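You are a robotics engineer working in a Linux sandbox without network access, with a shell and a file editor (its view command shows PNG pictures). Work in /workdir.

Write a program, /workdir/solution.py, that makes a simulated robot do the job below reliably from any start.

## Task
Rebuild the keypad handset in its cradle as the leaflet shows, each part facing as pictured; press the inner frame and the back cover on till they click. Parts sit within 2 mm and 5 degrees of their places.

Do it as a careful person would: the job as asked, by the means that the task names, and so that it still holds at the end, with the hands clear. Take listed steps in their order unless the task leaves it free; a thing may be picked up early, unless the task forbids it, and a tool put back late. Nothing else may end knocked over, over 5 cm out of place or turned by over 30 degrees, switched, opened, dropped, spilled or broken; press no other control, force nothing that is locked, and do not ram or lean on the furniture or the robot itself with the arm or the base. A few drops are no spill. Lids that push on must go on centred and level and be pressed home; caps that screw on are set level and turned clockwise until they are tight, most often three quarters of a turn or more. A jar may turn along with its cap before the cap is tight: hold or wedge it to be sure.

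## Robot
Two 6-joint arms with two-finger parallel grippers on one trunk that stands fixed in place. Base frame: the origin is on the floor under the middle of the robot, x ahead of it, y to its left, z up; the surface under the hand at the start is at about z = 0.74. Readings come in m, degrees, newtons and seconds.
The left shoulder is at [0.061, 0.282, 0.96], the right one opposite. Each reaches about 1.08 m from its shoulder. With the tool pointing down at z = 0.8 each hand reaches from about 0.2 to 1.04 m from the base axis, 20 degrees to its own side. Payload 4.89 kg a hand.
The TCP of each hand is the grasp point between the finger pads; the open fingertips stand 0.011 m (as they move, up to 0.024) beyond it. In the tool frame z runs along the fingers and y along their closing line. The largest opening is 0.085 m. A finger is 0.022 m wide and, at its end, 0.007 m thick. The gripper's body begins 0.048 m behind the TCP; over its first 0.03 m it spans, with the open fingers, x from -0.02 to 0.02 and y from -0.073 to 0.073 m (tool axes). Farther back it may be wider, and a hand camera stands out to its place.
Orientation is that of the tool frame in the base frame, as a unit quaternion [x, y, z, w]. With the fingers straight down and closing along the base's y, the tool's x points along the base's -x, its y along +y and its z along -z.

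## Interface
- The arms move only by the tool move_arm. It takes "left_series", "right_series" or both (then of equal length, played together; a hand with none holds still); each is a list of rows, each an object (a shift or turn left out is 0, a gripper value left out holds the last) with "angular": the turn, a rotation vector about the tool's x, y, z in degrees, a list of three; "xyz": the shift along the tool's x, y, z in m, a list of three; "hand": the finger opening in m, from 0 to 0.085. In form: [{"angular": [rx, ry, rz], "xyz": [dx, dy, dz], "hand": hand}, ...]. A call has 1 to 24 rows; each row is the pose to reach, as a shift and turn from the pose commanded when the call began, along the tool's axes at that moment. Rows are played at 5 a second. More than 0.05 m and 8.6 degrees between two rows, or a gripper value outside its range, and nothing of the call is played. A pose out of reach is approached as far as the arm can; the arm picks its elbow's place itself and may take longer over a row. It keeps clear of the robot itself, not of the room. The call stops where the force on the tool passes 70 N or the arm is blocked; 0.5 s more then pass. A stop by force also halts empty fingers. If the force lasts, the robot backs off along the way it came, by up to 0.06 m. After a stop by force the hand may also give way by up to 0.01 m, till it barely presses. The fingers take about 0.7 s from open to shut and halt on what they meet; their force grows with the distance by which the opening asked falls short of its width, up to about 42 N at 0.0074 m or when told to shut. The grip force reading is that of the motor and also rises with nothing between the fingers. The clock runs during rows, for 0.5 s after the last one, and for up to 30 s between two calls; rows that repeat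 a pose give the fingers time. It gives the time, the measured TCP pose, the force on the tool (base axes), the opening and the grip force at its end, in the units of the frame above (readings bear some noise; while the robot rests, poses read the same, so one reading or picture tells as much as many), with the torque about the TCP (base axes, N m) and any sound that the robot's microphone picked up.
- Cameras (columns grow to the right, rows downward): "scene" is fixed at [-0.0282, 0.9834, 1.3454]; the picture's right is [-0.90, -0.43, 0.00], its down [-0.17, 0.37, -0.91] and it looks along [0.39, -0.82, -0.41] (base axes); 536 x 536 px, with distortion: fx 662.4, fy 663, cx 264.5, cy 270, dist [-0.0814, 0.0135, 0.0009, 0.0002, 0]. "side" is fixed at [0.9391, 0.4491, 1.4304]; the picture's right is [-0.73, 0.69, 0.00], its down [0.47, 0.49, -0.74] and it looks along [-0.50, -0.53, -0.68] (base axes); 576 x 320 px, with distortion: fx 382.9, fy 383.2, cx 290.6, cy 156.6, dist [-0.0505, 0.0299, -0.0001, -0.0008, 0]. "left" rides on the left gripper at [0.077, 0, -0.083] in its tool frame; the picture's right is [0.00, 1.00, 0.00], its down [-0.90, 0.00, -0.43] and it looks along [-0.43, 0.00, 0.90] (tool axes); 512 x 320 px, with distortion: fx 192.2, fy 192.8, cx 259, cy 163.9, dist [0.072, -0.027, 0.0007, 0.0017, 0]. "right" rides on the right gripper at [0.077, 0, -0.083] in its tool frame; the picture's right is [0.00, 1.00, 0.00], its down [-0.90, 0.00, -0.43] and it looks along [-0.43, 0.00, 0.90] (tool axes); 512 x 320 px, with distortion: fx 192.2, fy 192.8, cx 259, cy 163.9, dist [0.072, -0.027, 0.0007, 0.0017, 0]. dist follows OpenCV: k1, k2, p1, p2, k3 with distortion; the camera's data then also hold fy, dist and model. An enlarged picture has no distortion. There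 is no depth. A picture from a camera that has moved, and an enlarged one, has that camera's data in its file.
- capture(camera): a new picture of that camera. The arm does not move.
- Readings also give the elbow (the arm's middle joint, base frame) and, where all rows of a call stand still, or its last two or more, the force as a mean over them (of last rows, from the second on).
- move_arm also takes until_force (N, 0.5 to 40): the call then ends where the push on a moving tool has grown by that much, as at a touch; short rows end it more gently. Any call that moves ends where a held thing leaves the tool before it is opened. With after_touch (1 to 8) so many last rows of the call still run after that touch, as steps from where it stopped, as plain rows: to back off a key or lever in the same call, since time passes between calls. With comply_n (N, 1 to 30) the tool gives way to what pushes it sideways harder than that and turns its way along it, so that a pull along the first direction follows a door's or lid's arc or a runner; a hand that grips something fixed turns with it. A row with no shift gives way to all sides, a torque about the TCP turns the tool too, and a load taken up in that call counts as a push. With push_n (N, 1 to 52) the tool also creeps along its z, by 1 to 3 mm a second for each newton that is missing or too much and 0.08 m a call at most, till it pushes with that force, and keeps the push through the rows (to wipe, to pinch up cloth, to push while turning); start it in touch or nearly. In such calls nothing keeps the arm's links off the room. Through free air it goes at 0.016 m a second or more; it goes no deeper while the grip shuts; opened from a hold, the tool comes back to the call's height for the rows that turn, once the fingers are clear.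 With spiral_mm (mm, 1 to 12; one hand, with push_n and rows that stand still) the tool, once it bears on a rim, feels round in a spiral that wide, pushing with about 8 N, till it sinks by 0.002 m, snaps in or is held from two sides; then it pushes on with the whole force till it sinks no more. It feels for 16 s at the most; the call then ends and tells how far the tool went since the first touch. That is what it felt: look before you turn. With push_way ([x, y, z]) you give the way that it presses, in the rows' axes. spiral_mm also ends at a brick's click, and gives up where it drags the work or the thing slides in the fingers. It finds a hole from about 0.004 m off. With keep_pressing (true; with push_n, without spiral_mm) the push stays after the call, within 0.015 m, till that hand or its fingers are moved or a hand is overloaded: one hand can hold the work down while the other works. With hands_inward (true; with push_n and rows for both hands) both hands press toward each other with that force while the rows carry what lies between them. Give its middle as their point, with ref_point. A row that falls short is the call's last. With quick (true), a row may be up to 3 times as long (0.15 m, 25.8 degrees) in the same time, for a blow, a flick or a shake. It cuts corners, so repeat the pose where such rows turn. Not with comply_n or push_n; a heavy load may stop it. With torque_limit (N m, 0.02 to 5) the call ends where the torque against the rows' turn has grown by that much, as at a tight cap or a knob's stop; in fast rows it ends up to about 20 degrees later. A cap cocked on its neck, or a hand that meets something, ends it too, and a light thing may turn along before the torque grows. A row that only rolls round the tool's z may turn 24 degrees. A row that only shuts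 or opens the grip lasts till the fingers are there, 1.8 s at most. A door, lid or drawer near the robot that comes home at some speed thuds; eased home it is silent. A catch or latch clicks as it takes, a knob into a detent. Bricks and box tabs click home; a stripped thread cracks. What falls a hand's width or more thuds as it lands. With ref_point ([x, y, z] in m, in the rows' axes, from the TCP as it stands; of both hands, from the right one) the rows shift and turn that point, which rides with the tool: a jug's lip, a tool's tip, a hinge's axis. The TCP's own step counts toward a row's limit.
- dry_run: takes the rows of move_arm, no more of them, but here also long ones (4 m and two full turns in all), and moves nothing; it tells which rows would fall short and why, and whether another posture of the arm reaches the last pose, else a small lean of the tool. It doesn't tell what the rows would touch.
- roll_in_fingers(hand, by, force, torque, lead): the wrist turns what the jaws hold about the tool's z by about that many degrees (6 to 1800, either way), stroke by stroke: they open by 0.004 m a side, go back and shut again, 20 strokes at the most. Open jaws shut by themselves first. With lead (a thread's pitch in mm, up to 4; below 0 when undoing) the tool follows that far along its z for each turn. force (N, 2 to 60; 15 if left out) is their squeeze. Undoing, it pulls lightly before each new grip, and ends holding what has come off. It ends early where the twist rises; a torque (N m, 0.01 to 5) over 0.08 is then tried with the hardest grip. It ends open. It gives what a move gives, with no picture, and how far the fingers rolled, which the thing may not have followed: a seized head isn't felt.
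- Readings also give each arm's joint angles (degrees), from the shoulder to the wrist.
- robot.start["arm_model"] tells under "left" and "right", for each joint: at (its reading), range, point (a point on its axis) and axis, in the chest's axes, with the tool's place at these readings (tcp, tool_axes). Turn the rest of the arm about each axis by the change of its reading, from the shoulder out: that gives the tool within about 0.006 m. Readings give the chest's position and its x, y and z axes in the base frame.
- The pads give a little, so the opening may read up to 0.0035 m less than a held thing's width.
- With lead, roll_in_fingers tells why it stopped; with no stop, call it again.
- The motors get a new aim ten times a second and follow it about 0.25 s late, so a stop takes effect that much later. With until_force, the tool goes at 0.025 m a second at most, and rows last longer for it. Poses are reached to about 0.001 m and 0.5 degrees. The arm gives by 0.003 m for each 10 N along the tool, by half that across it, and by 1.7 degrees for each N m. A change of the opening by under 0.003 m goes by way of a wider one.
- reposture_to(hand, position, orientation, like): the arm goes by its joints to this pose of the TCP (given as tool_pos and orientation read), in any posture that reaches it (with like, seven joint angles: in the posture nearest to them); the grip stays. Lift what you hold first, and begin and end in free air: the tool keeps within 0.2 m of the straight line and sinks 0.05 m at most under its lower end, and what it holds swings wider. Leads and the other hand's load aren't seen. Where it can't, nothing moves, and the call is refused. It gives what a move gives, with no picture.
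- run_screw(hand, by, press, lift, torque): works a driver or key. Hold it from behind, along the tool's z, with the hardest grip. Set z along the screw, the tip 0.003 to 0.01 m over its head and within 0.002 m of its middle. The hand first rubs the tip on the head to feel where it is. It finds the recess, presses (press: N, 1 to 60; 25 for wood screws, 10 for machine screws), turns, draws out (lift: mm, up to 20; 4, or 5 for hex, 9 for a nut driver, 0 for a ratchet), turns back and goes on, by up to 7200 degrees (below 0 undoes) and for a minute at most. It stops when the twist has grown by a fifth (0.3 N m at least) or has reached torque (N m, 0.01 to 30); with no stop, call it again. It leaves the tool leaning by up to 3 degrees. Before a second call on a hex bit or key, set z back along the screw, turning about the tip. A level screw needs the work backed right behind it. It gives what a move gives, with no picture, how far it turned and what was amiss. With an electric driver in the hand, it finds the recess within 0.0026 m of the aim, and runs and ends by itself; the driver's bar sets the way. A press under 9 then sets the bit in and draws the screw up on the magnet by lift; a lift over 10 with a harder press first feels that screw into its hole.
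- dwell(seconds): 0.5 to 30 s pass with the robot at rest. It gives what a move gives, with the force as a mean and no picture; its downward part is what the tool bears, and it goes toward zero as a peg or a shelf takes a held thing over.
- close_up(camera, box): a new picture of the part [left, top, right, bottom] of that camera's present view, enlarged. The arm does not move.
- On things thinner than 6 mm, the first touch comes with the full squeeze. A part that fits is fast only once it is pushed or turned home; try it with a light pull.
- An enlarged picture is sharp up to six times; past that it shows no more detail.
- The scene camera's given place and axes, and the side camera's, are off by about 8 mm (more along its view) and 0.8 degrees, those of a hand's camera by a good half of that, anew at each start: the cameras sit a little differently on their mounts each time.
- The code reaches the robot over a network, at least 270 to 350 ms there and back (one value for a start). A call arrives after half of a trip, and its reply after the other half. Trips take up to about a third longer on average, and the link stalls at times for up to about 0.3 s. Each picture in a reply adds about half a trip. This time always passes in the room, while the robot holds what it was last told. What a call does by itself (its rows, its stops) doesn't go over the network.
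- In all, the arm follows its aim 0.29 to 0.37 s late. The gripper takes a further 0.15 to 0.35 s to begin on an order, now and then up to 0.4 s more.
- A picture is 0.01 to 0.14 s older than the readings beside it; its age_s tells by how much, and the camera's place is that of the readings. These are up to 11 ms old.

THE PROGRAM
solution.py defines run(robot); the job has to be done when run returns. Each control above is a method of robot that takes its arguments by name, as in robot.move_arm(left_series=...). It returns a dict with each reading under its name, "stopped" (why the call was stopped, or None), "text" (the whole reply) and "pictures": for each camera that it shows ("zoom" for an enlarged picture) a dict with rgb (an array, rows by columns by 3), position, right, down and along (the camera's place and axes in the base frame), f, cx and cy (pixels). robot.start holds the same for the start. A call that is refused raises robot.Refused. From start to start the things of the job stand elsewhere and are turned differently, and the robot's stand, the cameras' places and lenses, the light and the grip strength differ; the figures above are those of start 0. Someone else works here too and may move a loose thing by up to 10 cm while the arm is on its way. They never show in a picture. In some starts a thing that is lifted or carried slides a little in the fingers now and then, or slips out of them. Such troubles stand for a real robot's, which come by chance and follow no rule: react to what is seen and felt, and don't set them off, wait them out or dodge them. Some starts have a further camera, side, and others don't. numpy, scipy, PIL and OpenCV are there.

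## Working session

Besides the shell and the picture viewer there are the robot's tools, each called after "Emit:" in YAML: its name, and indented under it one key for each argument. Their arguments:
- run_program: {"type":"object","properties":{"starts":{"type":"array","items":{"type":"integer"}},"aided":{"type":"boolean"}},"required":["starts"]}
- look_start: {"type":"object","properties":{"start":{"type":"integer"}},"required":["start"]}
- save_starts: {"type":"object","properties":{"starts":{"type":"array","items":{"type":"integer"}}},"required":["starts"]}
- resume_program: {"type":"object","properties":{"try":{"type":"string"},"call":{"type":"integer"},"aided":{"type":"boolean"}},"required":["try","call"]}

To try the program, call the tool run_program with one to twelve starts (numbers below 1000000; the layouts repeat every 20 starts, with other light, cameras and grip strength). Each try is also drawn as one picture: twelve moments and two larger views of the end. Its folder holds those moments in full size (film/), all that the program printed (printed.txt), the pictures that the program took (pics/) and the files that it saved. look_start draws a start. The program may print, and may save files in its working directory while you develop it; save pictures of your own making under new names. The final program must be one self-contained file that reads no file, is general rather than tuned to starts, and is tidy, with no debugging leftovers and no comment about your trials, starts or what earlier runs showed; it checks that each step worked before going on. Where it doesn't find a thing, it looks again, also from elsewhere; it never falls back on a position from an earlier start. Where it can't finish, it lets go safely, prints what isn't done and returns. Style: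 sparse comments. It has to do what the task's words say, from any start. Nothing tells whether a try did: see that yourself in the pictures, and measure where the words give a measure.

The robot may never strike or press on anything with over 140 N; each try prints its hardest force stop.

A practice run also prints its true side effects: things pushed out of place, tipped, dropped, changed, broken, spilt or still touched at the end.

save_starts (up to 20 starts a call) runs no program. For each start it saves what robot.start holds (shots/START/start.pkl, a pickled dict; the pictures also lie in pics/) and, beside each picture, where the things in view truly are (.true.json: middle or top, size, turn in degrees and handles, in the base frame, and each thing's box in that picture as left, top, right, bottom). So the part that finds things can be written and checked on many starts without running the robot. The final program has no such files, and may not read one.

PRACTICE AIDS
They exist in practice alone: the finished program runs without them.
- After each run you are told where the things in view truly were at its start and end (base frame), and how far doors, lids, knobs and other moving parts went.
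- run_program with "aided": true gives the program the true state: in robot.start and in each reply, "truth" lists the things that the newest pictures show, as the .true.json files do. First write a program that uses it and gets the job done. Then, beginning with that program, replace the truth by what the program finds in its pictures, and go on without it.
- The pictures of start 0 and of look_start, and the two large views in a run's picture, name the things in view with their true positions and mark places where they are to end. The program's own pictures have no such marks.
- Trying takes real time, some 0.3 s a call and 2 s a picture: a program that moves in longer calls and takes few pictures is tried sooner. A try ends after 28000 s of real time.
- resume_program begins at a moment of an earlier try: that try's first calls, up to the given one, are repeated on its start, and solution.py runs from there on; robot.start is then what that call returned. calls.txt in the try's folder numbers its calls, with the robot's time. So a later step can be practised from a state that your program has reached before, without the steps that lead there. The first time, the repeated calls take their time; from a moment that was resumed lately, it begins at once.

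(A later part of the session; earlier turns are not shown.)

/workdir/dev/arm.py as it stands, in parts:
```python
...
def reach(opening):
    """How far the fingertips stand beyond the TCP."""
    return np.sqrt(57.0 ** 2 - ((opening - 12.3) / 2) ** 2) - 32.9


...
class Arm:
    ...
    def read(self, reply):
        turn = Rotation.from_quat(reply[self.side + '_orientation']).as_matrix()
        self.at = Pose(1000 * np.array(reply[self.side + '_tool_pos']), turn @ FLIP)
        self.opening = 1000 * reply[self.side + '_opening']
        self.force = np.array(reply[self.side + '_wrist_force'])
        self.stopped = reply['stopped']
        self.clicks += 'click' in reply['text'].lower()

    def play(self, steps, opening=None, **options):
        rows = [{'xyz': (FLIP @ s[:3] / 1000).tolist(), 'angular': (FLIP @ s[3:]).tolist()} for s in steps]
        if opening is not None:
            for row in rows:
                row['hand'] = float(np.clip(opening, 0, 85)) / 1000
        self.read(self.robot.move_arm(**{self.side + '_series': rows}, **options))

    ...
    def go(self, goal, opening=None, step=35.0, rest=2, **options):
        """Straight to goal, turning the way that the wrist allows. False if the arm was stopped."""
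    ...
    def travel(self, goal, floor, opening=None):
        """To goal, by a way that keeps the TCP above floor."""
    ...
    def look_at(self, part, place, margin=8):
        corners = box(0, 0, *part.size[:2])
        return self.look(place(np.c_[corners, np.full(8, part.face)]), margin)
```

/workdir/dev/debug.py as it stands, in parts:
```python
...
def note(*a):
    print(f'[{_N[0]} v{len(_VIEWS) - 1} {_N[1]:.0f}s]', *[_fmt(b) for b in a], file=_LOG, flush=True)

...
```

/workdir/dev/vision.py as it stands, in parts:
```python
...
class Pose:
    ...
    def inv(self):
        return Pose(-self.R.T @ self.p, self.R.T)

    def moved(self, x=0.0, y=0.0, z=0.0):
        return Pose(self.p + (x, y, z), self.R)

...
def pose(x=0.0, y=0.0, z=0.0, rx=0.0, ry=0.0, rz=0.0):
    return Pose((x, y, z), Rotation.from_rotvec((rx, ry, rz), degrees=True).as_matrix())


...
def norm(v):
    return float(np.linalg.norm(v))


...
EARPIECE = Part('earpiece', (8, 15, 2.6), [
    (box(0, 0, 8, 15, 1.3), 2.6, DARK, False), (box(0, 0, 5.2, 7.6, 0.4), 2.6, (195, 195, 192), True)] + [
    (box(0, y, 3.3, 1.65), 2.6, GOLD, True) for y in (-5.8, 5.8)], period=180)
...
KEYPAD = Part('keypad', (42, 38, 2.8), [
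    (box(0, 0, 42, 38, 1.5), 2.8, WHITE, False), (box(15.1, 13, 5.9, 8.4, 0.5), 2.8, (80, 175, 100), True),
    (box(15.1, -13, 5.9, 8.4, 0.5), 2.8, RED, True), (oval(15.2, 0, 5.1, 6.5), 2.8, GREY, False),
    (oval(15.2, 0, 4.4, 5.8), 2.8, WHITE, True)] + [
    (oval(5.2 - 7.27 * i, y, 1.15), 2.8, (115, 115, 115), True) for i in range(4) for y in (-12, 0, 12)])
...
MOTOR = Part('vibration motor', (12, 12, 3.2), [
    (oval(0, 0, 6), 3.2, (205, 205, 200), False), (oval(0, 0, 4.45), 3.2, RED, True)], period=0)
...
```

```bash
cd /workdir; cat > dev/e1.py <<'EOF'

def fine(arm, goal, within=(0.6, 0.6, 0.15), tries=6):
    asked, rests = np.zeros(3), []
    for k in range(tries):
        change = arm.at.inv() * goal
        if (np.abs(change.p) <= within).all():
            return k
        rests.append(arm.at.p - asked)
        shift = goal.p - np.mean(rests, 0) - asked
        asked = asked + shift
        move = np.r_[arm.at.R.T @ shift, change.turn * (norm(change.turn) > 0.6)]
        count = int(norm(shift) / 4) + 1
        steps = [move * i / count for i in range(1, count + 1)]
        arm.play([move + (0, 0, 1, 0, 0, 0)] * (norm(shift) < 1) + steps, comply_n=8, until_force=6)
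    return tries

def ramp(arm, values, **opt):
    rows = [{'xyz': [0, 0, 0], 'hand': v / 1000} for v in values]
    rep = arm.robot.move_arm(**{arm.side + '_series': rows}, **opt)
    arm.read(rep)
    return rep

def run(robot):
    arm = Arm(robot, 'left')
    C = np.array([413.0, 50.0])
    for part, off, turn, w in ((KEYPAD, (-50, 95), 0, 38), (MOTOR, (-75, 165), 0, 12), (EARPIECE, (75, 165), -90, 8)):
        xy = C + off
        top = 755 + part.size[2]
        arm.travel(pose(*xy, top + reach(w) + 8, rz=turn), 815, opening=w + 8)
        for mode in ('step', 'ramp', 'direct'):
            for overlap in (2.6, 1.9, 1.3):
                goal = pose(*xy, top + reach(w) - overlap, rz=turn)
                k = fine(arm, goal)
                z0, t0 = arm.at.p[2], robot.start['time']
                out = []
                if mode == 'step':
                    seqs = [[w + 2.6] * 2, [w - 0.6] * 2, [w - 3.8] * 2]
                elif mode == 'ramp':
                    seqs = [list(np.linspace(w + 4, w - 3.5, 8))]
                else:
                    seqs = [[w - 3.5] * 2]
                for s in seqs:
                    rep = ramp(arm, s)
                    out.append((round(s[-1], 1), round(arm.opening, 1), rep['left_finger_force'], round(arm.at.p[2] - z0, 1), arm.force[2]))
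                note(part.name, mode, overlap, 'real', top + reach(w) - z0, k, out)
                if overlap == 1.9:
                    arm.look_at(part, pose(*xy, 755))
                ramp(arm, [w + 8] * 2)
        arm.go(arm.at.moved(z=30))
EOF
cat dev/vision.py dev/arm.py dev/e1.py dev/debug.py > solution.py
```

```text
(no output)
```

Emit:
run_program:
  starts: [1]

```text
start 1: the program crashed; ended at 9 s after 4 calls; force stops 0; side effects: none; picture: runs/011_start1/film.png
truly, at the start (base frame, m): white keypad middle [0.363, 0.145, 0.756], turned -90.0 degrees; silver display middle [0.463, 0.145, 0.756], turned -90.0 degrees; small black earpiece middle [0.488, 0.215, 0.756], turned -90.0 degrees; green main board middle [0.413, 0.295, 0.756], turned -90.0 degrees; square phone camera middle [0.413, 0.215, 0.758], turned -90.0 degrees; round vibration motor middle [0.338, 0.215, 0.757], turned -90.0 degrees; gold loudspeaker middle [0.493, -0.12, 0.757], turned -90.0 degrees; orange sim card middle [0.428, -0.12, 0.755], turned -90.0 degrees; yellow battery middle [0.343, -0.12, 0.758], turned -90.0 degrees; grey inner frame middle [0.413, -0.045, 0.759], turned -90.0 degrees; blue back cover middle [0.399, -0.234, 0.755], turned 8.0 degrees; keypad phone leaflet middle [0.706, -0.022, 0.873], turned -103.0 degrees; blue front shell middle [0.413, 0.05, 0.767], turned -90.0 degrees; aluminium cradle middle [0.413, 0.05, 0.757], turned -90.0 degrees; green work board middle [0.413, 0.05, 0.747], turned -90.0 degrees
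truly, at the end (base frame, m): white keypad middle [0.363, 0.145, 0.756], turned -90.0 degrees; silver display middle [0.463, 0.145, 0.756], turned -90.0 degrees; small black earpiece middle [0.488, 0.215, 0.756], turned -90.0 degrees; green main board middle [0.413, 0.295, 0.756], turned -90.0 degrees; square phone camera middle [0.413, 0.215, 0.758], turned -90.0 degrees; round vibration motor middle [0.338, 0.215, 0.757], turned -90.0 degrees; gold loudspeaker middle [0.493, -0.12, 0.757], turned -90.0 degrees; orange sim card middle [0.428, -0.12, 0.755], turned -90.0 degrees; yellow battery middle [0.343, -0.12, 0.758], turned -90.0 degrees; grey inner frame middle [0.413, -0.045, 0.759], turned -90.0 degrees; blue back cover middle [0.399, -0.234, 0.755], turned 8.0 degrees; blue front shell middle [0.413, 0.05, 0.767], turned -90.0 degrees; aluminium cradle middle [0.413, 0.05, 0.757], turned -90.0 degrees; green work board middle [0.413, 0.05, 0.747], turned -90.0 degrees; keypad phone leaflet middle [0.706, -0.022, 0.873], turned -103.0 degrees
Traceback (most recent call last):
  File "solution.py", line 555, in run
    _run(_Spy(robot))
    ~~~~^^^^^^^^^^^^^
  File "solution.py", line 499, in run
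    rep = ramp(arm, s)
  File "solution.py", line 475, in ramp
    rep = arm.robot.move_arm(**{arm.side + '_series': rows}, **opt)
  File "solution.py", line 536, in call
    print(_N[0], _N[1], side, len(rows), np.array(rows[-1]['xyz']) * 1000, np.array(rows[-1]['angular']), rows[-1].get('hand'), {k: v for k, v in kw.items() if 'series' not in k}, '->', np.array(rep[side + '_tool_pos']) * 1000, rep[side + '_wrist_force'], rep[side + '_opening'], rep[side + '_finger_force'], extra, file=self._f, flush=True)
                                                                                    ~~~~~~~~^^^^^^^^^^^
KeyError: 'angular'
```

```bash
cd /workdir; sed -i "s/{'xyz': \[0, 0, 0\], 'hand'/{'xyz': [0, 0, 0], 'angular': [0, 0, 0], 'hand'/" dev/e1.py; cat dev/vision.py dev/arm.py dev/e1.py dev/debug.py > solution.py
```

```text
(no output)
```

Emit:
run_program:
  starts: [1]
  aided: true

```text
start 1: the program ran to its end; ended at 327 s after 193 calls; force stops 0; side effects: none; picture: runs/012_start1/film.png
truly, at the start (base frame, m): white keypad middle [0.363, 0.145, 0.756], turned -90.0 degrees; silver display middle [0.463, 0.145, 0.756], turned -90.0 degrees; small black earpiece middle [0.488, 0.215, 0.756], turned -90.0 degrees; green main board middle [0.413, 0.295, 0.756], turned -90.0 degrees; square phone camera middle [0.413, 0.215, 0.758], turned -90.0 degrees; round vibration motor middle [0.338, 0.215, 0.757], turned -90.0 degrees; gold loudspeaker middle [0.493, -0.12, 0.757], turned -90.0 degrees; orange sim card middle [0.428, -0.12, 0.755], turned -90.0 degrees; yellow battery middle [0.343, -0.12, 0.758], turned -90.0 degrees; grey inner frame middle [0.413, -0.045, 0.759], turned -90.0 degrees; blue back cover middle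 [0.399, -0.234, 0.755], turned 8.0 degrees; keypad phone leaflet middle [0.706, -0.022, 0.873], turned -103.0 degrees; blue front shell middle [0.413, 0.05, 0.767], turned -90.0 degrees; aluminium cradle middle [0.413, 0.05, 0.757], turned -90.0 degrees; green work board middle [0.413, 0.05, 0.747], turned -90.0 degrees
truly, at the end (base frame, m): white keypad middle [0.362, 0.161, 0.756], turned -90.0 degrees; silver display middle [0.463, 0.145, 0.756], turned -90.0 degrees; small black earpiece middle [0.479, 0.215, 0.749], turned -90.0 degrees; green main board middle [0.413, 0.295, 0.756], turned -90.0 degrees; square phone camera middle [0.413, 0.215, 0.758], turned -90.0 degrees; round vibration motor middle [0.339, 0.222, 0.753], turned -66.0 degrees; gold loudspeaker middle [0.493, -0.12, 0.757], turned -90.0 degrees; orange sim card middle [0.428, -0.12, 0.755], turned -90.0 degrees; yellow battery middle [0.343, -0.12, 0.758], turned -90.0 degrees; grey inner frame middle [0.413, -0.045, 0.759], turned -90.0 degrees; blue back cover middle [0.399, -0.234, 0.755], turned 8.0 degrees; blue front shell middle [0.413, 0.05, 0.767], turned -90.0 degrees; aluminium cradle middle [0.413, 0.05, 0.757], turned -90.0 degrees; green work board middle [0.413, 0.05, 0.747], turned -90.0 degrees; keypad phone leaflet middle [0.706, -0.022, 0.873], turned -103.0 degrees
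```

```bash
cd /workdir; cat runs/012*/log.txt
```

```text
[6 v-1 12s] keypad step 2.60 real 2.73 1 ((40.60 40.40 0.00 0.00 -0.40) (37.40 38.00 0.80 0.00 -0.10) (34.20 38.00 16.80 0.10 -0.20))
[15 v-1 28s]    >> (stopped in row 2 (left hand): the held thing left the tool; the commanded pose is now the measured one)
[15 v-1 28s] keypad step 1.90 real 2.03 5 ((40.60 41.40 0.00 0.00 -0.10) (37.40 37.80 0.80 0.00 -0.20) (34.20 34.50 0.00 -0.50 0.30))
[26 v0 45s] keypad step 1.30 real 1.63 6 ((40.60 40.30 0.00 0.00 0.20) (37.40 37.50 0.00 0.00 -0.60) (34.20 34.50 0.10 0.00 0.10))
[30 v0 53s] keypad ramp 2.60 real 2.73 2 ((34.50 34.20 1.50 0.40 1.60))
[38 v0 67s] keypad ramp 1.90 real 2.73 6 ((34.50 34.90 0.80 0.80 1.90))
[45 v1 79s] keypad ramp 1.30 real 1.23 4 ((34.50 34.90 0.10 0.00 -0.90))
[48 v1 84s] keypad direct 2.60 real 2.73 1 ((34.50 35.30 1.00 0.60 2.40))
[51 v1 89s] keypad direct 1.90 real 1.93 1 ((34.50 35.30 1.10 0.40 2.40))
[60 v2 102s] keypad direct 1.30 real 1.03 6 ((34.50 34.30 0.90 -0.40 1.00))
[74 v2 124s] vibration motor step 2.60 real 2.20 6 ((14.60 14.60 0.10 -0.10 0.40) (11.40 12.00 0.60 -0.10 0.60) (8.20 12.00 15.60 0.20 0.60))
[79 v2 137s] vibration motor step 1.90 real 1.80 1 ((14.60 14.70 0.00 0.00 -0.50) (11.40 12.00 1.20 0.10 0.00) (8.20 5.50 0.60 1.90 6.80))
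[87 v3 150s] vibration motor step 1.30 real 1.20 3 ((14.60 14.90 0.00 0.00 -0.30) (11.40 10.80 0.10 0.00 0.50) (8.20 8.60 1.00 0.60 1.70))
[91 v3 159s] vibration motor ramp 2.60 real 2.70 2 ((8.50 9.20 1.90 0.50 1.40))
[99 v3 172s] vibration motor ramp 1.90 real 1.40 6 ((8.50 10.60 1.00 -0.50 1.40))
[108 v4 187s] vibration motor ramp 1.30 real 1.40 6 ((8.50 8.60 0.40 0.30 1.50))
[114 v4 196s] vibration motor direct 2.60 real 2.50 4 ((8.50 9.30 0.90 0.60 1.40))
[122 v4 209s] vibration motor direct 1.90 real 2.20 6 ((8.50 9.30 1.50 0.70 2.90))
[128 v5 217s] vibration motor direct 1.30 real 1.40 3 ((8.50 8.90 0.50 0.40 1.80))
[138 v5 236s] earpiece step 2.60 real 2.66 2 ((10.60 10.80 0.10 0.00 -0.60) (7.40 10.40 1.50 0.00 -0.40) (4.20 8.00 24.70 0.10 0.00))
[148 v5 252s] earpiece step 1.90 real 2.56 6 ((10.60 11.20 0.10 0.20 -0.40) (7.40 13.10 1.70 0.20 -0.40) (4.20 8.00 17.20 0.20 0.30))
[154 v6 262s]    >> (stopped in row 2 (left hand): the held thing left the tool; the commanded pose is now the measured one)
[154 v6 262s] earpiece step 1.30 real 1.26 1 ((10.60 10.60 0.00 -0.10 0.20) (7.40 8.40 2.00 -0.10 -0.60) (4.20 3.90 0.10 1.50 1.40))
[158 v6 271s] earpiece ramp 2.60 real 2.66 2 ((4.50 4.70 0.00 0.40 0.10))
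[162 v6 278s] earpiece ramp 1.90 real 1.86 2 ((4.50 6.20 0.00 0.00 0.00))
[171 v7 293s] earpiece ramp 1.30 real 1.06 6 ((4.50 4.30 0.00 -0.70 -0.30))
[179 v7 306s] earpiece direct 2.60 real 2.96 6 ((4.50 4.20 0.10 0.00 -0.90))
[182 v7 310s] earpiece direct 1.90 real 1.96 1 ((4.50 5.40 0.00 0.00 0.30))
[191 v8 323s] earpiece direct 1.30 real 1.56 6 ((4.50 4.50 0.10 0.00 0.20))
```

```bash
cd /workdir; cut -c1-200 runs/012*/trace.txt | sed "s/{'comply_n': 8, 'until_force': 6}/C/" | head -100
```

```text
1 2.9 left 10 [142.7 -96.8 280.9] [0. 0. 0.] 0.046 {} -> [361.1 145.6 814.3] [-0.1, -0.7, 0.5] 0.0461 0.1 []
2 4.5 left 3 [-1.9  -0.65 25.87] [0.11 0.   0.  ] 0.046 {} -> [363.6 144.9 788.9] [-0.5, -0.3, 0.5] 0.0461 0.0 []
3 6.1 left 3 [ 0.6   0.1  11.07] [0. 0. 0.] None C -> [362.9 145.5 777.7] [-0.8, 0.3, -0.3] 0.0461 0.0 []
4 8.5 left 2 [0 0 0] [0 0 0] 0.040600000000000004 {} -> [362.9 145.4 777.7] [0.3, -0.1, -0.4] 0.0404 0.0 []
5 10.7 left 2 [0 0 0] [0 0 0] 0.037399999999999996 {} -> [362.9 145.4 777.7] [0.0, -0.3, -0.1] 0.038 0.8 []
6 12.5 left 2 [0 0 0] [0 0 0] 0.0342 {} -> [362.9 145.4 777.8] [0.8, 0.2, -0.2] 0.038 16.8 []
7 14.4 left 2 [0 0 0] [0 0 0] 0.046 {} -> [362.9 145.4 777.8] [-0.9, 0.3, 0.4] 0.0459 0.0 []
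8 15.9 left 2 [-0.1  -0.4  -0.73] [0. 0. 0.] None C -> [363.6 144.7 778.8] [0.3, -0.7, 0.2] 0.0463 0.0 []
9 17.4 left 2 [0.3  0.15 0.13] [0. 0. 0.] None C -> [363.6 144.7 778.8] [0.6, 0.2, 0.4] 0.0463 0.2 []
10 18.8 left 2 [0.2  0.1  0.09] [0. 0. 0.] None C -> [362.7 145.6 778.8] [-0.6, 0.1, -0.6] 0.0458 0.1 []
11 20.2 left 2 [-0.07 -0.15  0.07] [0. 0. 0.] None C -> [362.9 145.7 777.8] [-0.1, -0.6, 0.0] 0.0458 0.1 []
12 21.6 left 2 [-0.02 -0.14 -0.15] [0. 0. 0.] None C -> [363.3 145.1 778.4] [-0.7, 0.6, -0.7] 0.0462 0.1 []
13 23.2 left 2 [0 0 0] [0 0 0] 0.040600000000000004 {} -> [363.3 145.1 778.4] [-0.3, -0.4, -0.1] 0.0414 0.0 []
14 25.3 left 2 [0 0 0] [0 0 0] 0.037399999999999996 {} -> [363.3 145.1 778.4] [-0.8, -0.1, -0.2] 0.0378 0.8 []
15 27.6 left 2 [0 0 0] [0 0 0] 0.0342 {} -> [362.9 144.8 777.9] [-0.5, 0.4, 0.3] 0.0345 0.0 ['stopped in row 2 (left hand): the held thing left the tool; the commanded pose is now the measured one']
16 close_up {'camera': 'left', 'box': [204, 166, 315, 236]}
17 29.9 left 2 [0 0 0] [0 0 0] 0.046 {} -> [362.9 144.7 777.9] [0.3, -0.3, 0.0] 0.0465 0.0 []
18 31.1 left 1 [-0.1   0.3  -1.23] [0. 0. 0.] None C -> [362.9 144.7 778.6] [-0.2, -0.5, -0.6] 0.0465 0.1 []
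19 32.5 left 2 [-0.05  0.15 -0.27] [0. 0. 0.] None C -> [362.8 144.7 779.8] [0.0, 0.9, -0.5] 0.0465 0.0 []
20 34.0 left 2 [-0.07  0.1   0.22] [0. 0. 0.] None C -> [363.6 145.4 778.8] [-0.4, 0.1, -0.2] 0.0465 0.0 []
21 35.5 left 2 [ 0.15 -0.1  -0.08] [0. 0. 0.] None C -> [363.4 145.3 778.8] [-0.3, 0.2, -0.2] 0.0465 0.2 []
22 36.9 left 2 [ 0.08 -0.06 -0.07] [0. 0. 0.] None C -> [363.4 145.3 779.9] [-0.1, 0.3, -0.3] 0.0465 0.0 []
23 38.2 left 2 [ 0.07 -0.05  0.13] [0. 0. 0.] None C -> [362.7 144.8 778.8] [-0.1, 0.3, -0.8] 0.0465 0.0 []
24 40.5 left 2 [0 0 0] [0 0 0] 0.040600000000000004 {} -> [362.8 144.8 778.8] [0.5, 0.8, 0.2] 0.0403 0.0 []
25 42.5 left 2 [0 0 0] [0 0 0] 0.037399999999999996 {} -> [362.8 144.8 778.8] [0.2, 0.2, -0.6] 0.0375 0.0 []
26 44.6 left 2 [0 0 0] [0 0 0] 0.0342 {} -> [362.8 144.8 778.8] [0.2, -0.4, 0.1] 0.0345 0.1 []
27 46.4 left 2 [0 0 0] [0 0 0] 0.046 {} -> [362.8 144.8 778.7] [0.0, 0.1, -0.8] 0.0464 0.1 []
28 47.8 left 2 [-0.2   0.2   0.87] [0. 0. 0.] None C -> [362.8 144.8 778.8] [-0.9, -0.7, 0.5] 0.0464 0.2 []
29 49.2 left 2 [-0.1   0.1   0.48] [0. 0. 0.] None C -> [363.2 145.2 777.7] [0.1, 0.9, 0.1] 0.0464 0.1 []
30 52.6 left 8 [0 0 0] [0 0 0] 0.0345 {} -> [363.2 145.5 778.1] [-1.3, 2.6, 1.6] 0.0342 1.5 []
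31 54.7 left 2 [0 0 0] [0 0 0] 0.046 {} -> [363.2 145.5 778.1] [-0.3, -0.3, 0.3] 0.0464 0.0 []
32 56.0 left 2 [ 0.2  -0.5  -0.44] [0. 0. 0.] None C -> [363.1 144.1 778.4] [-0.3, -0.3, -1.2] 0.0464 0.2 []
33 57.4 left 2 [ 0.05  0.45 -0.06] [0. 0. 0.] None C -> [363.1 145.1 778.1] [0.7, 0.3, 0.6] 0.0464 0.1 []
34 58.9 left 2 [ 0.03 -0.03 -0.14] [0. 0. 0.] None C -> [363.3 145.2 778.9] [0.3, 0.8, 0.8] 0.0464 0.0 []
35 60.2 left 2 [ 0.08 -0.05  0.09] [0. 0. 0.] None C -> [363.3 145.2 778.9] [-0.1, 0.6, 0.2] 0.0464 0.1 []
36 61.6 left 2 [ 0.06 -0.04  0.07] [0. 0. 0.] None C -> [363.3 145.3 778.9] [-0.1, -0.8, -0.1] 0.0464 0.1 []
37 63.0 left 2 [ 0.05 -0.05  0.06] [0. 0. 0.] None C -> [362.4 144.9 777.7] [0.8, -0.3, 0.2] 0.0464 0.1 []
38 66.6 left 8 [0 0 0] [0 0 0] 0.0345 {} -> [362.5 145.2 778.5] [0.5, 1.4, 1.9] 0.0349 0.8 []
39 close_up {'camera': 'left', 'box': [203, 166, 314, 236]}
40 69.2 left 2 [0 0 0] [0 0 0] 0.046 {} -> [362.4 145.2 778.5] [-0.5, 0.4, -0.5] 0.0458 0.1 []
41 70.8 left 2 [-0.6  -0.2  -0.63] [0. 0. 0.] None C -> [363.  144.4 778.4] [-0.5, -0.1, 0.5] 0.0458 0.0 []
42 72.2 left 2 [-0.    0.3  -0.36] [0. 0. 0.] None C -> [363.7 145.1 779.2] [0.3, 0.5, 0.2] 0.0458 0.1 []
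43 73.7 left 2 [ 0.23 -0.03  0.02] [0. 0. 0.] None C -> [363.7 145.1 779.2] [0.2, -0.3, -0.6] 0.0458 0.0 []
44 75.1 left 2 [ 0.18 -0.03  0.02] [0. 0. 0.] None C -> [362.8 144.5 779.2] [0.5, -0.2, 0.0] 0.0458 0.1 []
45 78.9 left 8 [0 0 0] [0 0 0] 0.0345 {} -> [362.9 144.5 779.2] [-0.5, -0.1, -0.9] 0.0349 0.1 []
46 80.7 left 2 [0 0 0] [0 0 0] 0.046 {} -> [362.9 144.5 779.2] [0.6, 0.0, 0.2] 0.0459 0.0 []
47 81.9 left 1 [-0.1   0.49  1.37] [0. 0. 0.] None C -> [363.  145.6 777.7] [-0.7, -0.1, -0.3] 0.0459 0.1 []
48 83.7 left 2 [0 0 0] [0 0 0] 0.0345 {} -> [362.9 145.7 778.3] [0.7, 0.1, 2.4] 0.0353 1.0 []
49 85.5 left 2 [0 0 0] [0 0 0] 0.046 {} -> [362.8 145.8 778.3] [0.1, -0.8, 0.2] 0.0459 0.2 []
50 87.0 left 2 [-0.2  -0.8  -0.24] [0. 0. 0.] None C -> [363.6 144.9 778.5] [-0.6, 1.0, 0.1] 0.0459 0.1 []
51 88.9 left 2 [0 0 0] [0 0 0] 0.0345 {} -> [363.3 144.9 778.9] [1.9, 1.5, 2.4] 0.0353 1.1 []
52 close_up {'camera': 'left', 'box': [203, 165, 314, 234]}
53 91.3 left 2 [0 0 0] [0 0 0] 0.046 {} -> [363.1 144.9 777.7] [0.4, -0.5, 0.0] 0.0465 0.0 []
54 92.5 left 1 [ 0.11  0.11 -1.43] [0. 0. 0.] None C -> [363.3 145.  779.5] [-0.3, -0.4, -0.2] 0.0465 0.0 []
55 93.9 left 2 [ 0.15 -0.    0.18] [0. 0. 0.] None C -> [363.3 145.  779.4] [0.0, 0.3, 0.6] 0.0465 0.1 []
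56 95.3 left 2 [ 0.1  -0.    0.09] [0. 0. 0.] None C -> [363.3 145.  779.4] [0.1, -0.6, -0.8] 0.0465 0.1 []
57 96.7 left 2 [ 0.07 -0.    0.07] [0. 0. 0.] None C -> [363.3 145.  779.4] [-0.5, 0.1, 0.0] 0.0465 0.0 []
58 98.1 left 2 [ 0.06 -0.    0.05] [0. 0. 0.] None C -> [363.3 145.  779.4] [0.0, -0.3, -0.9] 0.0465 0.0 []
59 99.5 left 2 [ 0.05 -0.    0.04] [0. 0. 0.] None C -> [363.3 145.  779.4] [0.0, 0.7, 0.1] 0.0465 0.0 []
60 101.6 left 2 [0 0 0] [0 0 0] 0.0345 {} -> [362.7 144.8 779. ] [0.1, 0.6, 1.0] 0.0343 0.9 []
61 103.4 left 2 [0 0 0] [0 0 0] 0.046 {} -> [362.6 144.9 779. ] [-0.1, -0.7, 0.0] 0.0463 0.0 []
62 105.1 left 3 [ -0.06   0.   -30.  ] [0. 0. 0.] None {} -> [362.8 144.6 808.8] [-0.6, -0.2, -0.3] 0.0463 0.0 []
63 106.3 left 1 [ 0.    0.04 -6.2 ] [0. 0. 0.] None {} -> [362.8 144.6 815.1] [0.3, -0.4, -0.3] 0.0463 0.1 []
64 108.0 left 3 [24.94 70.35  0.52] [ 0.34  0.   -0.11] 0.02 {} -> [338.4 215.1 815.2] [1.1, -0.6, 0.1] 0.02 0.1 []
65 109.6 left 3 [ 0.4 -0.  24.9] [-0.23  0.   -0.11] 0.02 {} -> [338.5 214.9 790.1] [0.1, 0.0, -0.7] 0.02 0.0 []
66 111.2 left 3 [ 0.5   0.12 10.4 ] [0. 0. 0.] None C -> [337.8 214.2 779.2] [-0.1, -0.8, -0.7] 0.02 0.1 []
67 112.6 left 2 [-0.1   0.4  -0.25] [0. 0. 0.] None C -> [338.  215.2 779. ] [-0.4, -0.7, -0.1] 0.02 0.0 []
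68 114.0 left 2 [ 0.   -0.07 -0.23] [0. 0. 0.] None C -> [338.1 215.4 780. ] [-0.2, 0.2, -0.9] 0.02 0.0 []
69 115.6 left 2 [ 0.03 -0.1   0.08] [0. 0. 0.] None C -> [338.1 215.4 780. ] [-0.5, 0.3, -0.1] 0.02 0.1 []
70 117.0 left 2 [ 0.02 -0.08  0.06] [0. 0. 0.] None C -> [337.1 214.7 779.2] [-0.2, 0.4, -0.5] 0.02 0.0 []
71 118.5 left 2 [-0.15  0.05 -0.08] [0. 0. 0.] None C -> [337.9 215.  780.1] [-0.7, 1.3, -0.2] 0.02 0.1 []
72 120.3 left 2 [0 0 0] [0 0 0] 0.0146 {} -> [337.9 215.  780. ] [-0.1, 0.3, 0.4] 0.0146 0.1 []
73 122.3 left 2 [0 0 0] [0 0 0] 0.0114 {} -> [337.9 215.  780. ] [0.0, 0.1, 0.6] 0.012 0.6 []
74 124.2 left 2 [0 0 0] [0 0 0] 0.008199999999999999 {} -> [337.9 215.  780.3] [0.0, 0.3, 0.6] 0.012 15.6 []
75 126.0 left 2 [0 0 0] [0 0 0] 0.02 {} -> [338.  214.9 779.1] [-0.8, 0.0, -0.2] 0.0194 0.0 []
76 127.3 left 1 [-0.   0.1 -1.3] [0. 0. 0.] None C -> [337.9 215.  780.5] [-0.8, -0.3, -0.4] 0.0194 0.1 []
77 129.1 left 2 [0 0 0] [0 0 0] 0.0146 {} -> [338.  215.  780.5] [-0.1, -0.3, -0.5] 0.0147 0.0 []
78 131.2 left 2 [0 0 0] [0 0 0] 0.0114 {} -> [338.  215.  780.6] [-0.8, -0.3, 0.0] 0.012 1.2 []
79 137.4 left 2 [0 0 0] [0 0 0] 0.008199999999999999 {} -> [338.4 214.7 782.4] [-0.6, 0.3, 6.8] 0.0055 0.6 []
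80 close_up {'camera': 'left', 'box': [217, 171, 302, 225]}
81 140.2 left 2 [0 0 0] [0 0 0] 0.02 {} -> [338.4 214.7 782.5] [0.1, -0.4, 0.7] 0.0199 0.1 []
82 141.4 left 1 [0.4  0.31 1.5 ] [0. 0. 0.] None C -> [337.8 215.6 780.4] [0.1, 0.8, 0.6] 0.0199 0.1 []
83 142.9 left 2 [-0.1 -0.3 -0.3] [0. 0. 0.] None C -> [338.5 214.9 780.7] [-0.1, -0.1, 0.1] 0.0199 0.1 []
84 144.4 left 2 [ 0.17  0.03 -0.1 ] [0. 0. 0.] None C -> [338.3 215.  781.1] [-0.2, -0.5, -0.7] 0.0199 0.0 []
85 146.2 left 2 [0 0 0] [0 0 0] 0.0146 {} -> [338.3 215.  781.1] [0.6, -0.9, -0.3] 0.0149 0.0 []
86 148.3 left 2 [0 0 0] [0 0 0] 0.0114 {} -> [338.3 215.  781.1] [0.3, 0.2, 0.5] 0.0108 0.1 []
87 150.3 left 2 [0 0 0] [0 0 0] 0.008199999999999999 {} -> [338.6 215.2 781.7] [0.0, 2.2, 1.7] 0.0086 1.0 []
88 152.1 left 2 [0 0 0] [0 0 0] 0.02 {} -> [337.7 214.8 781.5] [-0.3, -0.4, 0.0] 0.0201 0.0 []
89 153.3 left 1 [-0.3  0.2  1.8] [0. 0. 0.] None C -> [338.3 215.3 779.5] [0.6, 0.2, -0.9] 0.0201 0.1 []
90 154.7 left 2 [ 0.15 -0.15 -0.1 ] [0. 0. 0.] None C -> [338.2 215.3 779.6] [0.4, -0.4, 0.3] 0.0201 0.0 []
91 158.7 left 8 [0 0 0] [0 0 0] 0.0085 {} -> [338.3 216.3 780.1] [-0.4, 3.3, 1.4] 0.0092 1.9 []
92 160.5 left 2 [0 0 0] [0 0 0] 0.02 {} -> [338.2 214.9 779. ] [0.3, 0.4, -0.2] 0.0201 0.0 []
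93 161.7 left 1 [ 0.2   0.11 -1.4 ] [0. 0. 0.] None C -> [337.7 215.6 781.1] [0.5, 0.6, -1.0] 0.0201 0.0 []
94 163.1 left 2 [-0.15 -0.3   0.35] [0. 0. 0.] None C -> [338.3 214.9 781.1] [0.2, 0.0, -0.2] 0.0201 0.1 []
95 164.4 left 2 [0.1  0.03 0.23] [0. 0. 0.] None C -> [338.5 215.  780. ] [0.2, 0.4, 0.4] 0.0201 0.0 []
96 165.8 left 2 [ 0.12  0.   -0.1 ] [0. 0. 0.] None C -> [338.5 215.  780. ] [-0.4, -0.4, 0.2] 0.0201 0.1 []
97 167.2 left 2 [ 0.1   0.   -0.08] [0. 0. 0.] None C -> [337.4 215.  780.9] [-0.1, -0.3, 0.7] 0.0201 0.0 []
98 168.6 left 2 [-0.1  -0.    0.08] [0. 0. 0.] None C -> [337.4 215.  780.9] [-0.1, -0.5, -0.1] 0.0201 0.0 []
99 172.4 left 8 [0 0 0] [0 0 0] 0.0085 {} -> [337.5 215.3 780.4] [0.0, 2.9, 1.4] 0.0106 1.0 []
100 close_up {'camera': 'left', 'box': [216, 174, 301, 228]}
```

```bash
cd /workdir; ls runs/00[5-9]*; for d in runs/006* runs/007* runs/008*; do echo == $d; sed -n '/^def run/,$p' $d/solution.py | head -50; head -c 5000 $d/printed.txt; done 2>&1 | cut -c1-200 | head -260
```

```text
runs/005_start0:
battery.pkl
battery.png
board_-90_0_0.pkl
board_-90_0_0.png
board_-90_0_1.pkl
board_-90_0_1.png
board_-90_0_w.pkl
board_-90_0_w.png
board_-90_55_0.pkl
board_-90_55_0.png
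board_-90_55_1.pkl
board_-90_55_1.png
board_-90_55_w.pkl
board_-90_55_w.png
board_0_0_w.pkl
board_0_0_w.png
board_0_55_0.pkl
board_0_55_0.png
board_0_55_1.pkl
board_0_55_1.png
board_0_55_w.pkl
board_0_55_w.png
board_90_25_w.pkl
board_90_25_w.png
calls.txt
camera.pkl
camera.png
card.pkl
card.png
cover.pkl
cover.png
display.pkl
display.png
earpiece.pkl
earpiece.png
film.png
frame_-90_0_0.pkl
frame_-90_0_0.png
frame_-90_0_1.pkl
frame_-90_0_1.png
frame_-90_0_w.pkl
frame_-90_0_w.png
frame_-90_55_0.pkl
frame_-90_55_0.png
frame_-90_55_1.pkl
frame_-90_55_1.png
frame_-90_55_w.pkl
frame_-90_55_w.png
frame_0_0_w.pkl
frame_0_0_w.png
frame_0_55_0.pkl
frame_0_55_0.png
frame_0_55_1.pkl
frame_0_55_1.png
frame_0_55_w.pkl
frame_0_55_w.png
frame_90_25_w.pkl
frame_90_25_w.png
keypad.pkl
keypad.png
log.txt
loudspeaker.pkl
loudspeaker.png
motor.pkl
motor.png
printed.txt
shell_-90_0_0.pkl
shell_-90_0_0.png
shell_-90_0_1.pkl
shell_-90_0_1.png
shell_-90_0_w.pkl
shell_-90_0_w.png
shell_-90_55_0.pkl
shell_-90_55_0.png
shell_-90_55_1.pkl
shell_-90_55_1.png
shell_-90_55_w.pkl
shell_-90_55_w.png
shell_0_0_w.pkl
shell_0_0_w.png
shell_0_55_0.pkl
shell_0_55_0.png
shell_0_55_1.pkl
shell_0_55_1.png
shell_0_55_w.pkl
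shell_0_55_w.png
shell_90_25_w.pkl
shell_90_25_w.png
solution.py

runs/006_start0:
calls.txt
film.png
log.txt
printed.txt
s01.pkl
s01.png
s02.pkl
s02.png
s03.pkl
s03.png
s04.pkl
s04.png
s05.pkl
s05.png
s06.pkl
s06.png
s07.pkl
s07.png
s08.pkl
s08.png
s09.pkl
s09.png
s10.pkl
s10.png
s11.pkl
s11.png
s12.pkl
s12.png
s13.pkl
s13.png
s14.pkl
s14.png
s15.pkl
s15.png
s16.pkl
s16.png
s17.pkl
s17.png
s18.pkl
s18.png
s19.pkl
s19.png
s20.pkl
s20.png
s21.pkl
s21.png
s22.pkl
s22.png
s23.pkl
s23.png
s24.pkl
s24.png
s25.pkl
s25.png
s26.pkl
s26.png
s27.pkl
s27.png
s28.pkl
s28.png
s29.pkl
s29.png
s30.pkl
s30.png
s31.pkl
s31.png
s32.pkl
s32.png
s33.pkl
s33.png
s34.pkl
s34.png
s35.pkl
s35.png
s36.pkl
s36.png
s37.pkl
s37.png
s38.pkl
s38.png
s39.pkl
s39.png
s40.pkl
s40.png
s41.pkl
s41.png
s42.pkl
s42.png
s43.pkl
s43.png
s44.pkl
s44.png
solution.py

runs/007_start0:
calls.txt
film.png
log.txt
printed.txt
solution.py

runs/008_start0:
calls.txt
film.png
log.txt
printed.txt
s01.pkl
s01.png
s02.pkl
s02.png
s03.pkl
s03.png
s04.pkl
s04.png
s05.pkl
s05.png
s06.pkl
s06.png
s07.pkl
s07.png
s08.pkl
s08.png
s09.pkl
s09.png
s10.pkl
s10.png
s11.pkl
s11.png
s12.pkl
s12.png
s13.pkl
s13.png
s14.pkl
s14.png
s15.pkl
s15.png
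s16.pkl
s16.png
s17.pkl
s17.png
s18.pkl
s18.png
s19.pkl
s19.png
s20.pkl
s20.png
s21.pkl
s21.png
s22.pkl
s22.png
s23.pkl
s23.png
s24.pkl
s24.png
s25.pkl
s25.png
s26.pkl
s26.png
s27.pkl
s27.png
s28.pkl
s28.png
s29.pkl
s29.png
s30.pkl
s30.png
s31.pkl
s31.png
s32.pkl
s32.png
s33.pkl
s33.png
s34.pkl
s34.png
solution.py

runs/009_start1:
calls.txt
film.png
log.txt
printed.txt
solution.py
trace.txt
v000.png
v001.png
v002.png
v003.png
v004.png
v005.png
v006.png
v007.png
v008.png
v009.png
v010.png
v011.png
v012.png
v013.png
v014.png
v015.png
v016.png
v017.png
v018.png
v019.png
v020.png
v021.png
v022.png
v023.png
v024.png
v025.png
v026.png
v027.png
v028.png
v029.png
v030.png
v031.png
v032.png
v033.png
v034.png
v035.png
v036.png
v037.png
v038.png
v039.png
v040.png
v041.png
v042.png
v043.png
v044.png
v045.png
v046.png
v047.png
v048.png
v049.png
v050.png
v051.png
v052.png
v053.png
v054.png
v055.png
v056.png
v057.png
v058.png
v059.png
v060.png
v061.png
v062.png
v063.png
v064.png
v065.png
v066.png
v067.png
v068.png
v069.png
v070.png
v071.png
v072.png
v073.png
v074.png
v075.png
v076.png
v077.png
v078.png
v079.png
v080.png
v081.png
v082.png
v083.png
v084.png
v085.png
v086.png
v087.png
v088.png
v089.png
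v090.png
v091.png
v092.png
v093.png
views.pkl
== runs/006_start0
def run(robot):
    np.set_printoptions(precision=2, suppress=True, linewidth=200)
    L = Arm(robot, 'left'); R = Arm(robot, 'right')
    R.go([0.42, -0.45, 1.05])
    n = [0]
    def rep(tag, pic=True):
        n[0] += 1
        c = snap(robot, f's{n[0]:02d}', 'left', [216, 137, 302, 191])
        A = Rot.from_matrix(np.array([c['right'], c['down'], c['along']]).T)
        T = A * Rot.from_euler('ZXY', [90, -25.47, 0], degrees=True).inv()
        p = c['position'] - T.apply(CAM_AT)
        log(f"{tag:10s} read", (L.p - L.cp) * 1000, 'cam', (p - L.cp) * 1000, 'rot', (T * L.cr.inv()).as_rotvec(degrees=True))
    L.go([0.47, 0.145, 0.85], down()); rep('arrive')
    L.take(robot.dwell(seconds=1)); rep('dwell')
    L.take(robot.dwell(seconds=1)); rep('dwell')
    for ax in range(3):
        for d in (0.3, 0.3, 0.3, 0.3, 1, -0.3, -0.3, -0.3, -1, 5, -5):
            v = np.zeros(3); v[ax] = d / 1000
            L.go(L.cp + v); rep(f'ax{ax} {d}')
    for i in range(4):
        L.go(L.cp + [0, 0, 0.03]); rep('up')
        L.go(L.cp - [0, 0, 0.03], step=0.005); rep('down')
== runs/007_start0
def run(robot):
    np.set_printoptions(precision=2, suppress=True, linewidth=200)
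    L = Arm(robot, 'left'); R = Arm(robot, 'right')
    R.go([0.42, -0.45, 1.05])
    L.go([0.47, 0.145, 0.87], down()); L.go(hold=3)
    def trial(tag, dz, n=8, **kw):
        E, D = [], []
        for i in range(n):
            for s in (-1, 1):
                p0 = L.p - L.cp
                L.go(L.cp + [0, 0, s * dz], **kw)
                E.append((L.p - L.cp) * 1000); D.append(E[-1] - p0 * 1000)
        log(tag, 'mean', np.mean(E, 0), 'sd', np.std(E, 0), 'change', np.std(D, 0), 'zerr', np.array(E)[:8, 2])
    trial('2mm 1row', 0.002)
    trial('2mm 1row hold3', 0.002, hold=3)
    trial('2mm 20rows', 0.002, step=0.0001001)
    trial('10mm 1row', 0.01)
    trial('10mm 1row hold5', 0.01, hold=5)
    trial('10mm 10rows', 0.01, step=0.001001)
    trial('10mm 10rows until', 0.01, step=0.001001, until_force=5)
    trial('40mm', 0.04)
    trial('0mm', 0.0)
    trial('2mm comply', 0.002, step=0.0005, comply_n=3)
    for i in range(10):
        p0 = L.p.copy()
        rep = robot.move_arm(left_series=[{}] * 1, push_n=2); L.take(rep)
        log('push', (L.p - p0) * 1000, rep['stopped'], rep['time'])
        if i == 0: log(rep['text'][-400:])
        if L.p[2] < 0.83:
            L.cp, L.cr = L.p.copy(), L.r
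            L.go([0.47, 0.145, 0.95])
    L.cp, L.cr = L.p.copy(), L.r
    L.go([0.47, 0.145, 0.95])
    for i in range(14):
        L.go(L.cp + [0, 0, -0.0002]); log((L.p - L.cp) * 1000)
== runs/008_start0
def run(robot):
    np.set_printoptions(precision=2, suppress=True, linewidth=200)
    L = Arm(robot, 'left'); R = Arm(robot, 'right')
    R.go([0.42, -0.45, 1.05])
    n = [0]
    def rep(tag, pic=True):
        n[0] += 1
        c = snap(robot, f's{n[0]:02d}', 'left', [216, 137, 302, 191])
        A = Rot.from_matrix(np.array([c['right'], c['down'], c['along']]).T)
        T = A * Rot.from_euler('ZXY', [90, -25.47, 0], degrees=True).inv()
        p = c['position'] - T.apply(CAM_AT)
        log(f"{tag:10s} {L.rep['time']:.1f} read", (L.p - L.cp) * 1000, 'cam', (p - L.cp) * 1000, 'rot', (T * L.cr.inv()).as_rotvec(degrees=True))
    L.go([0.47, 0.145, 0.85], down()); rep('arrive')
    for ax in range(3):
        for d in (0.2, 0.2, 0.5, 1, -0.2, -0.5, -1, 5, -5):
            v = np.zeros(3); v[ax] = d / 1000
            L.go(L.cp + v, comply_n=10); rep(f'ax{ax} {d}')
    for i in range(2):
        L.go(L.cp + [0, 0, 0.02], comply_n=10, step=0.005); rep('up')
        L.go(L.cp - [0, 0, 0.02], step=0.002, comply_n=10, until_force=3); rep('down')
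    L.go(hand=0.04, comply_n=10); rep('hand')
    L.go(hand=0.05); rep('hand')
    L.go([0.42, 0.29, 0.85])
    for w in (0.0, 0.008, 0.015, 0.025, 0.036, 0.044, 0.05, 0.06, 0.07):
        L.go([0.42, 0.29, 0.78], hand=w, hold=3)
        r = L.go([0.42, 0.29, 0.75], until_force=2, step=0.0013, comply_n=10); p1 = L.p * 1000
        L.take(robot.move_arm(left_series=[{}] * 5, push_n=2)); p2 = L.p * 1000; f2 = L.f
        L.take(robot.move_arm(left_series=[{}] * 8, push_n=10)); p3 = L.p * 1000
        log(w, L.w, p1, p2, f2, p3, L.f, L.rep['time'])
        L.cp, L.cr = L.p.copy(), L.r
        L.go(L.cp + [0, 0, 0.01], down())
```

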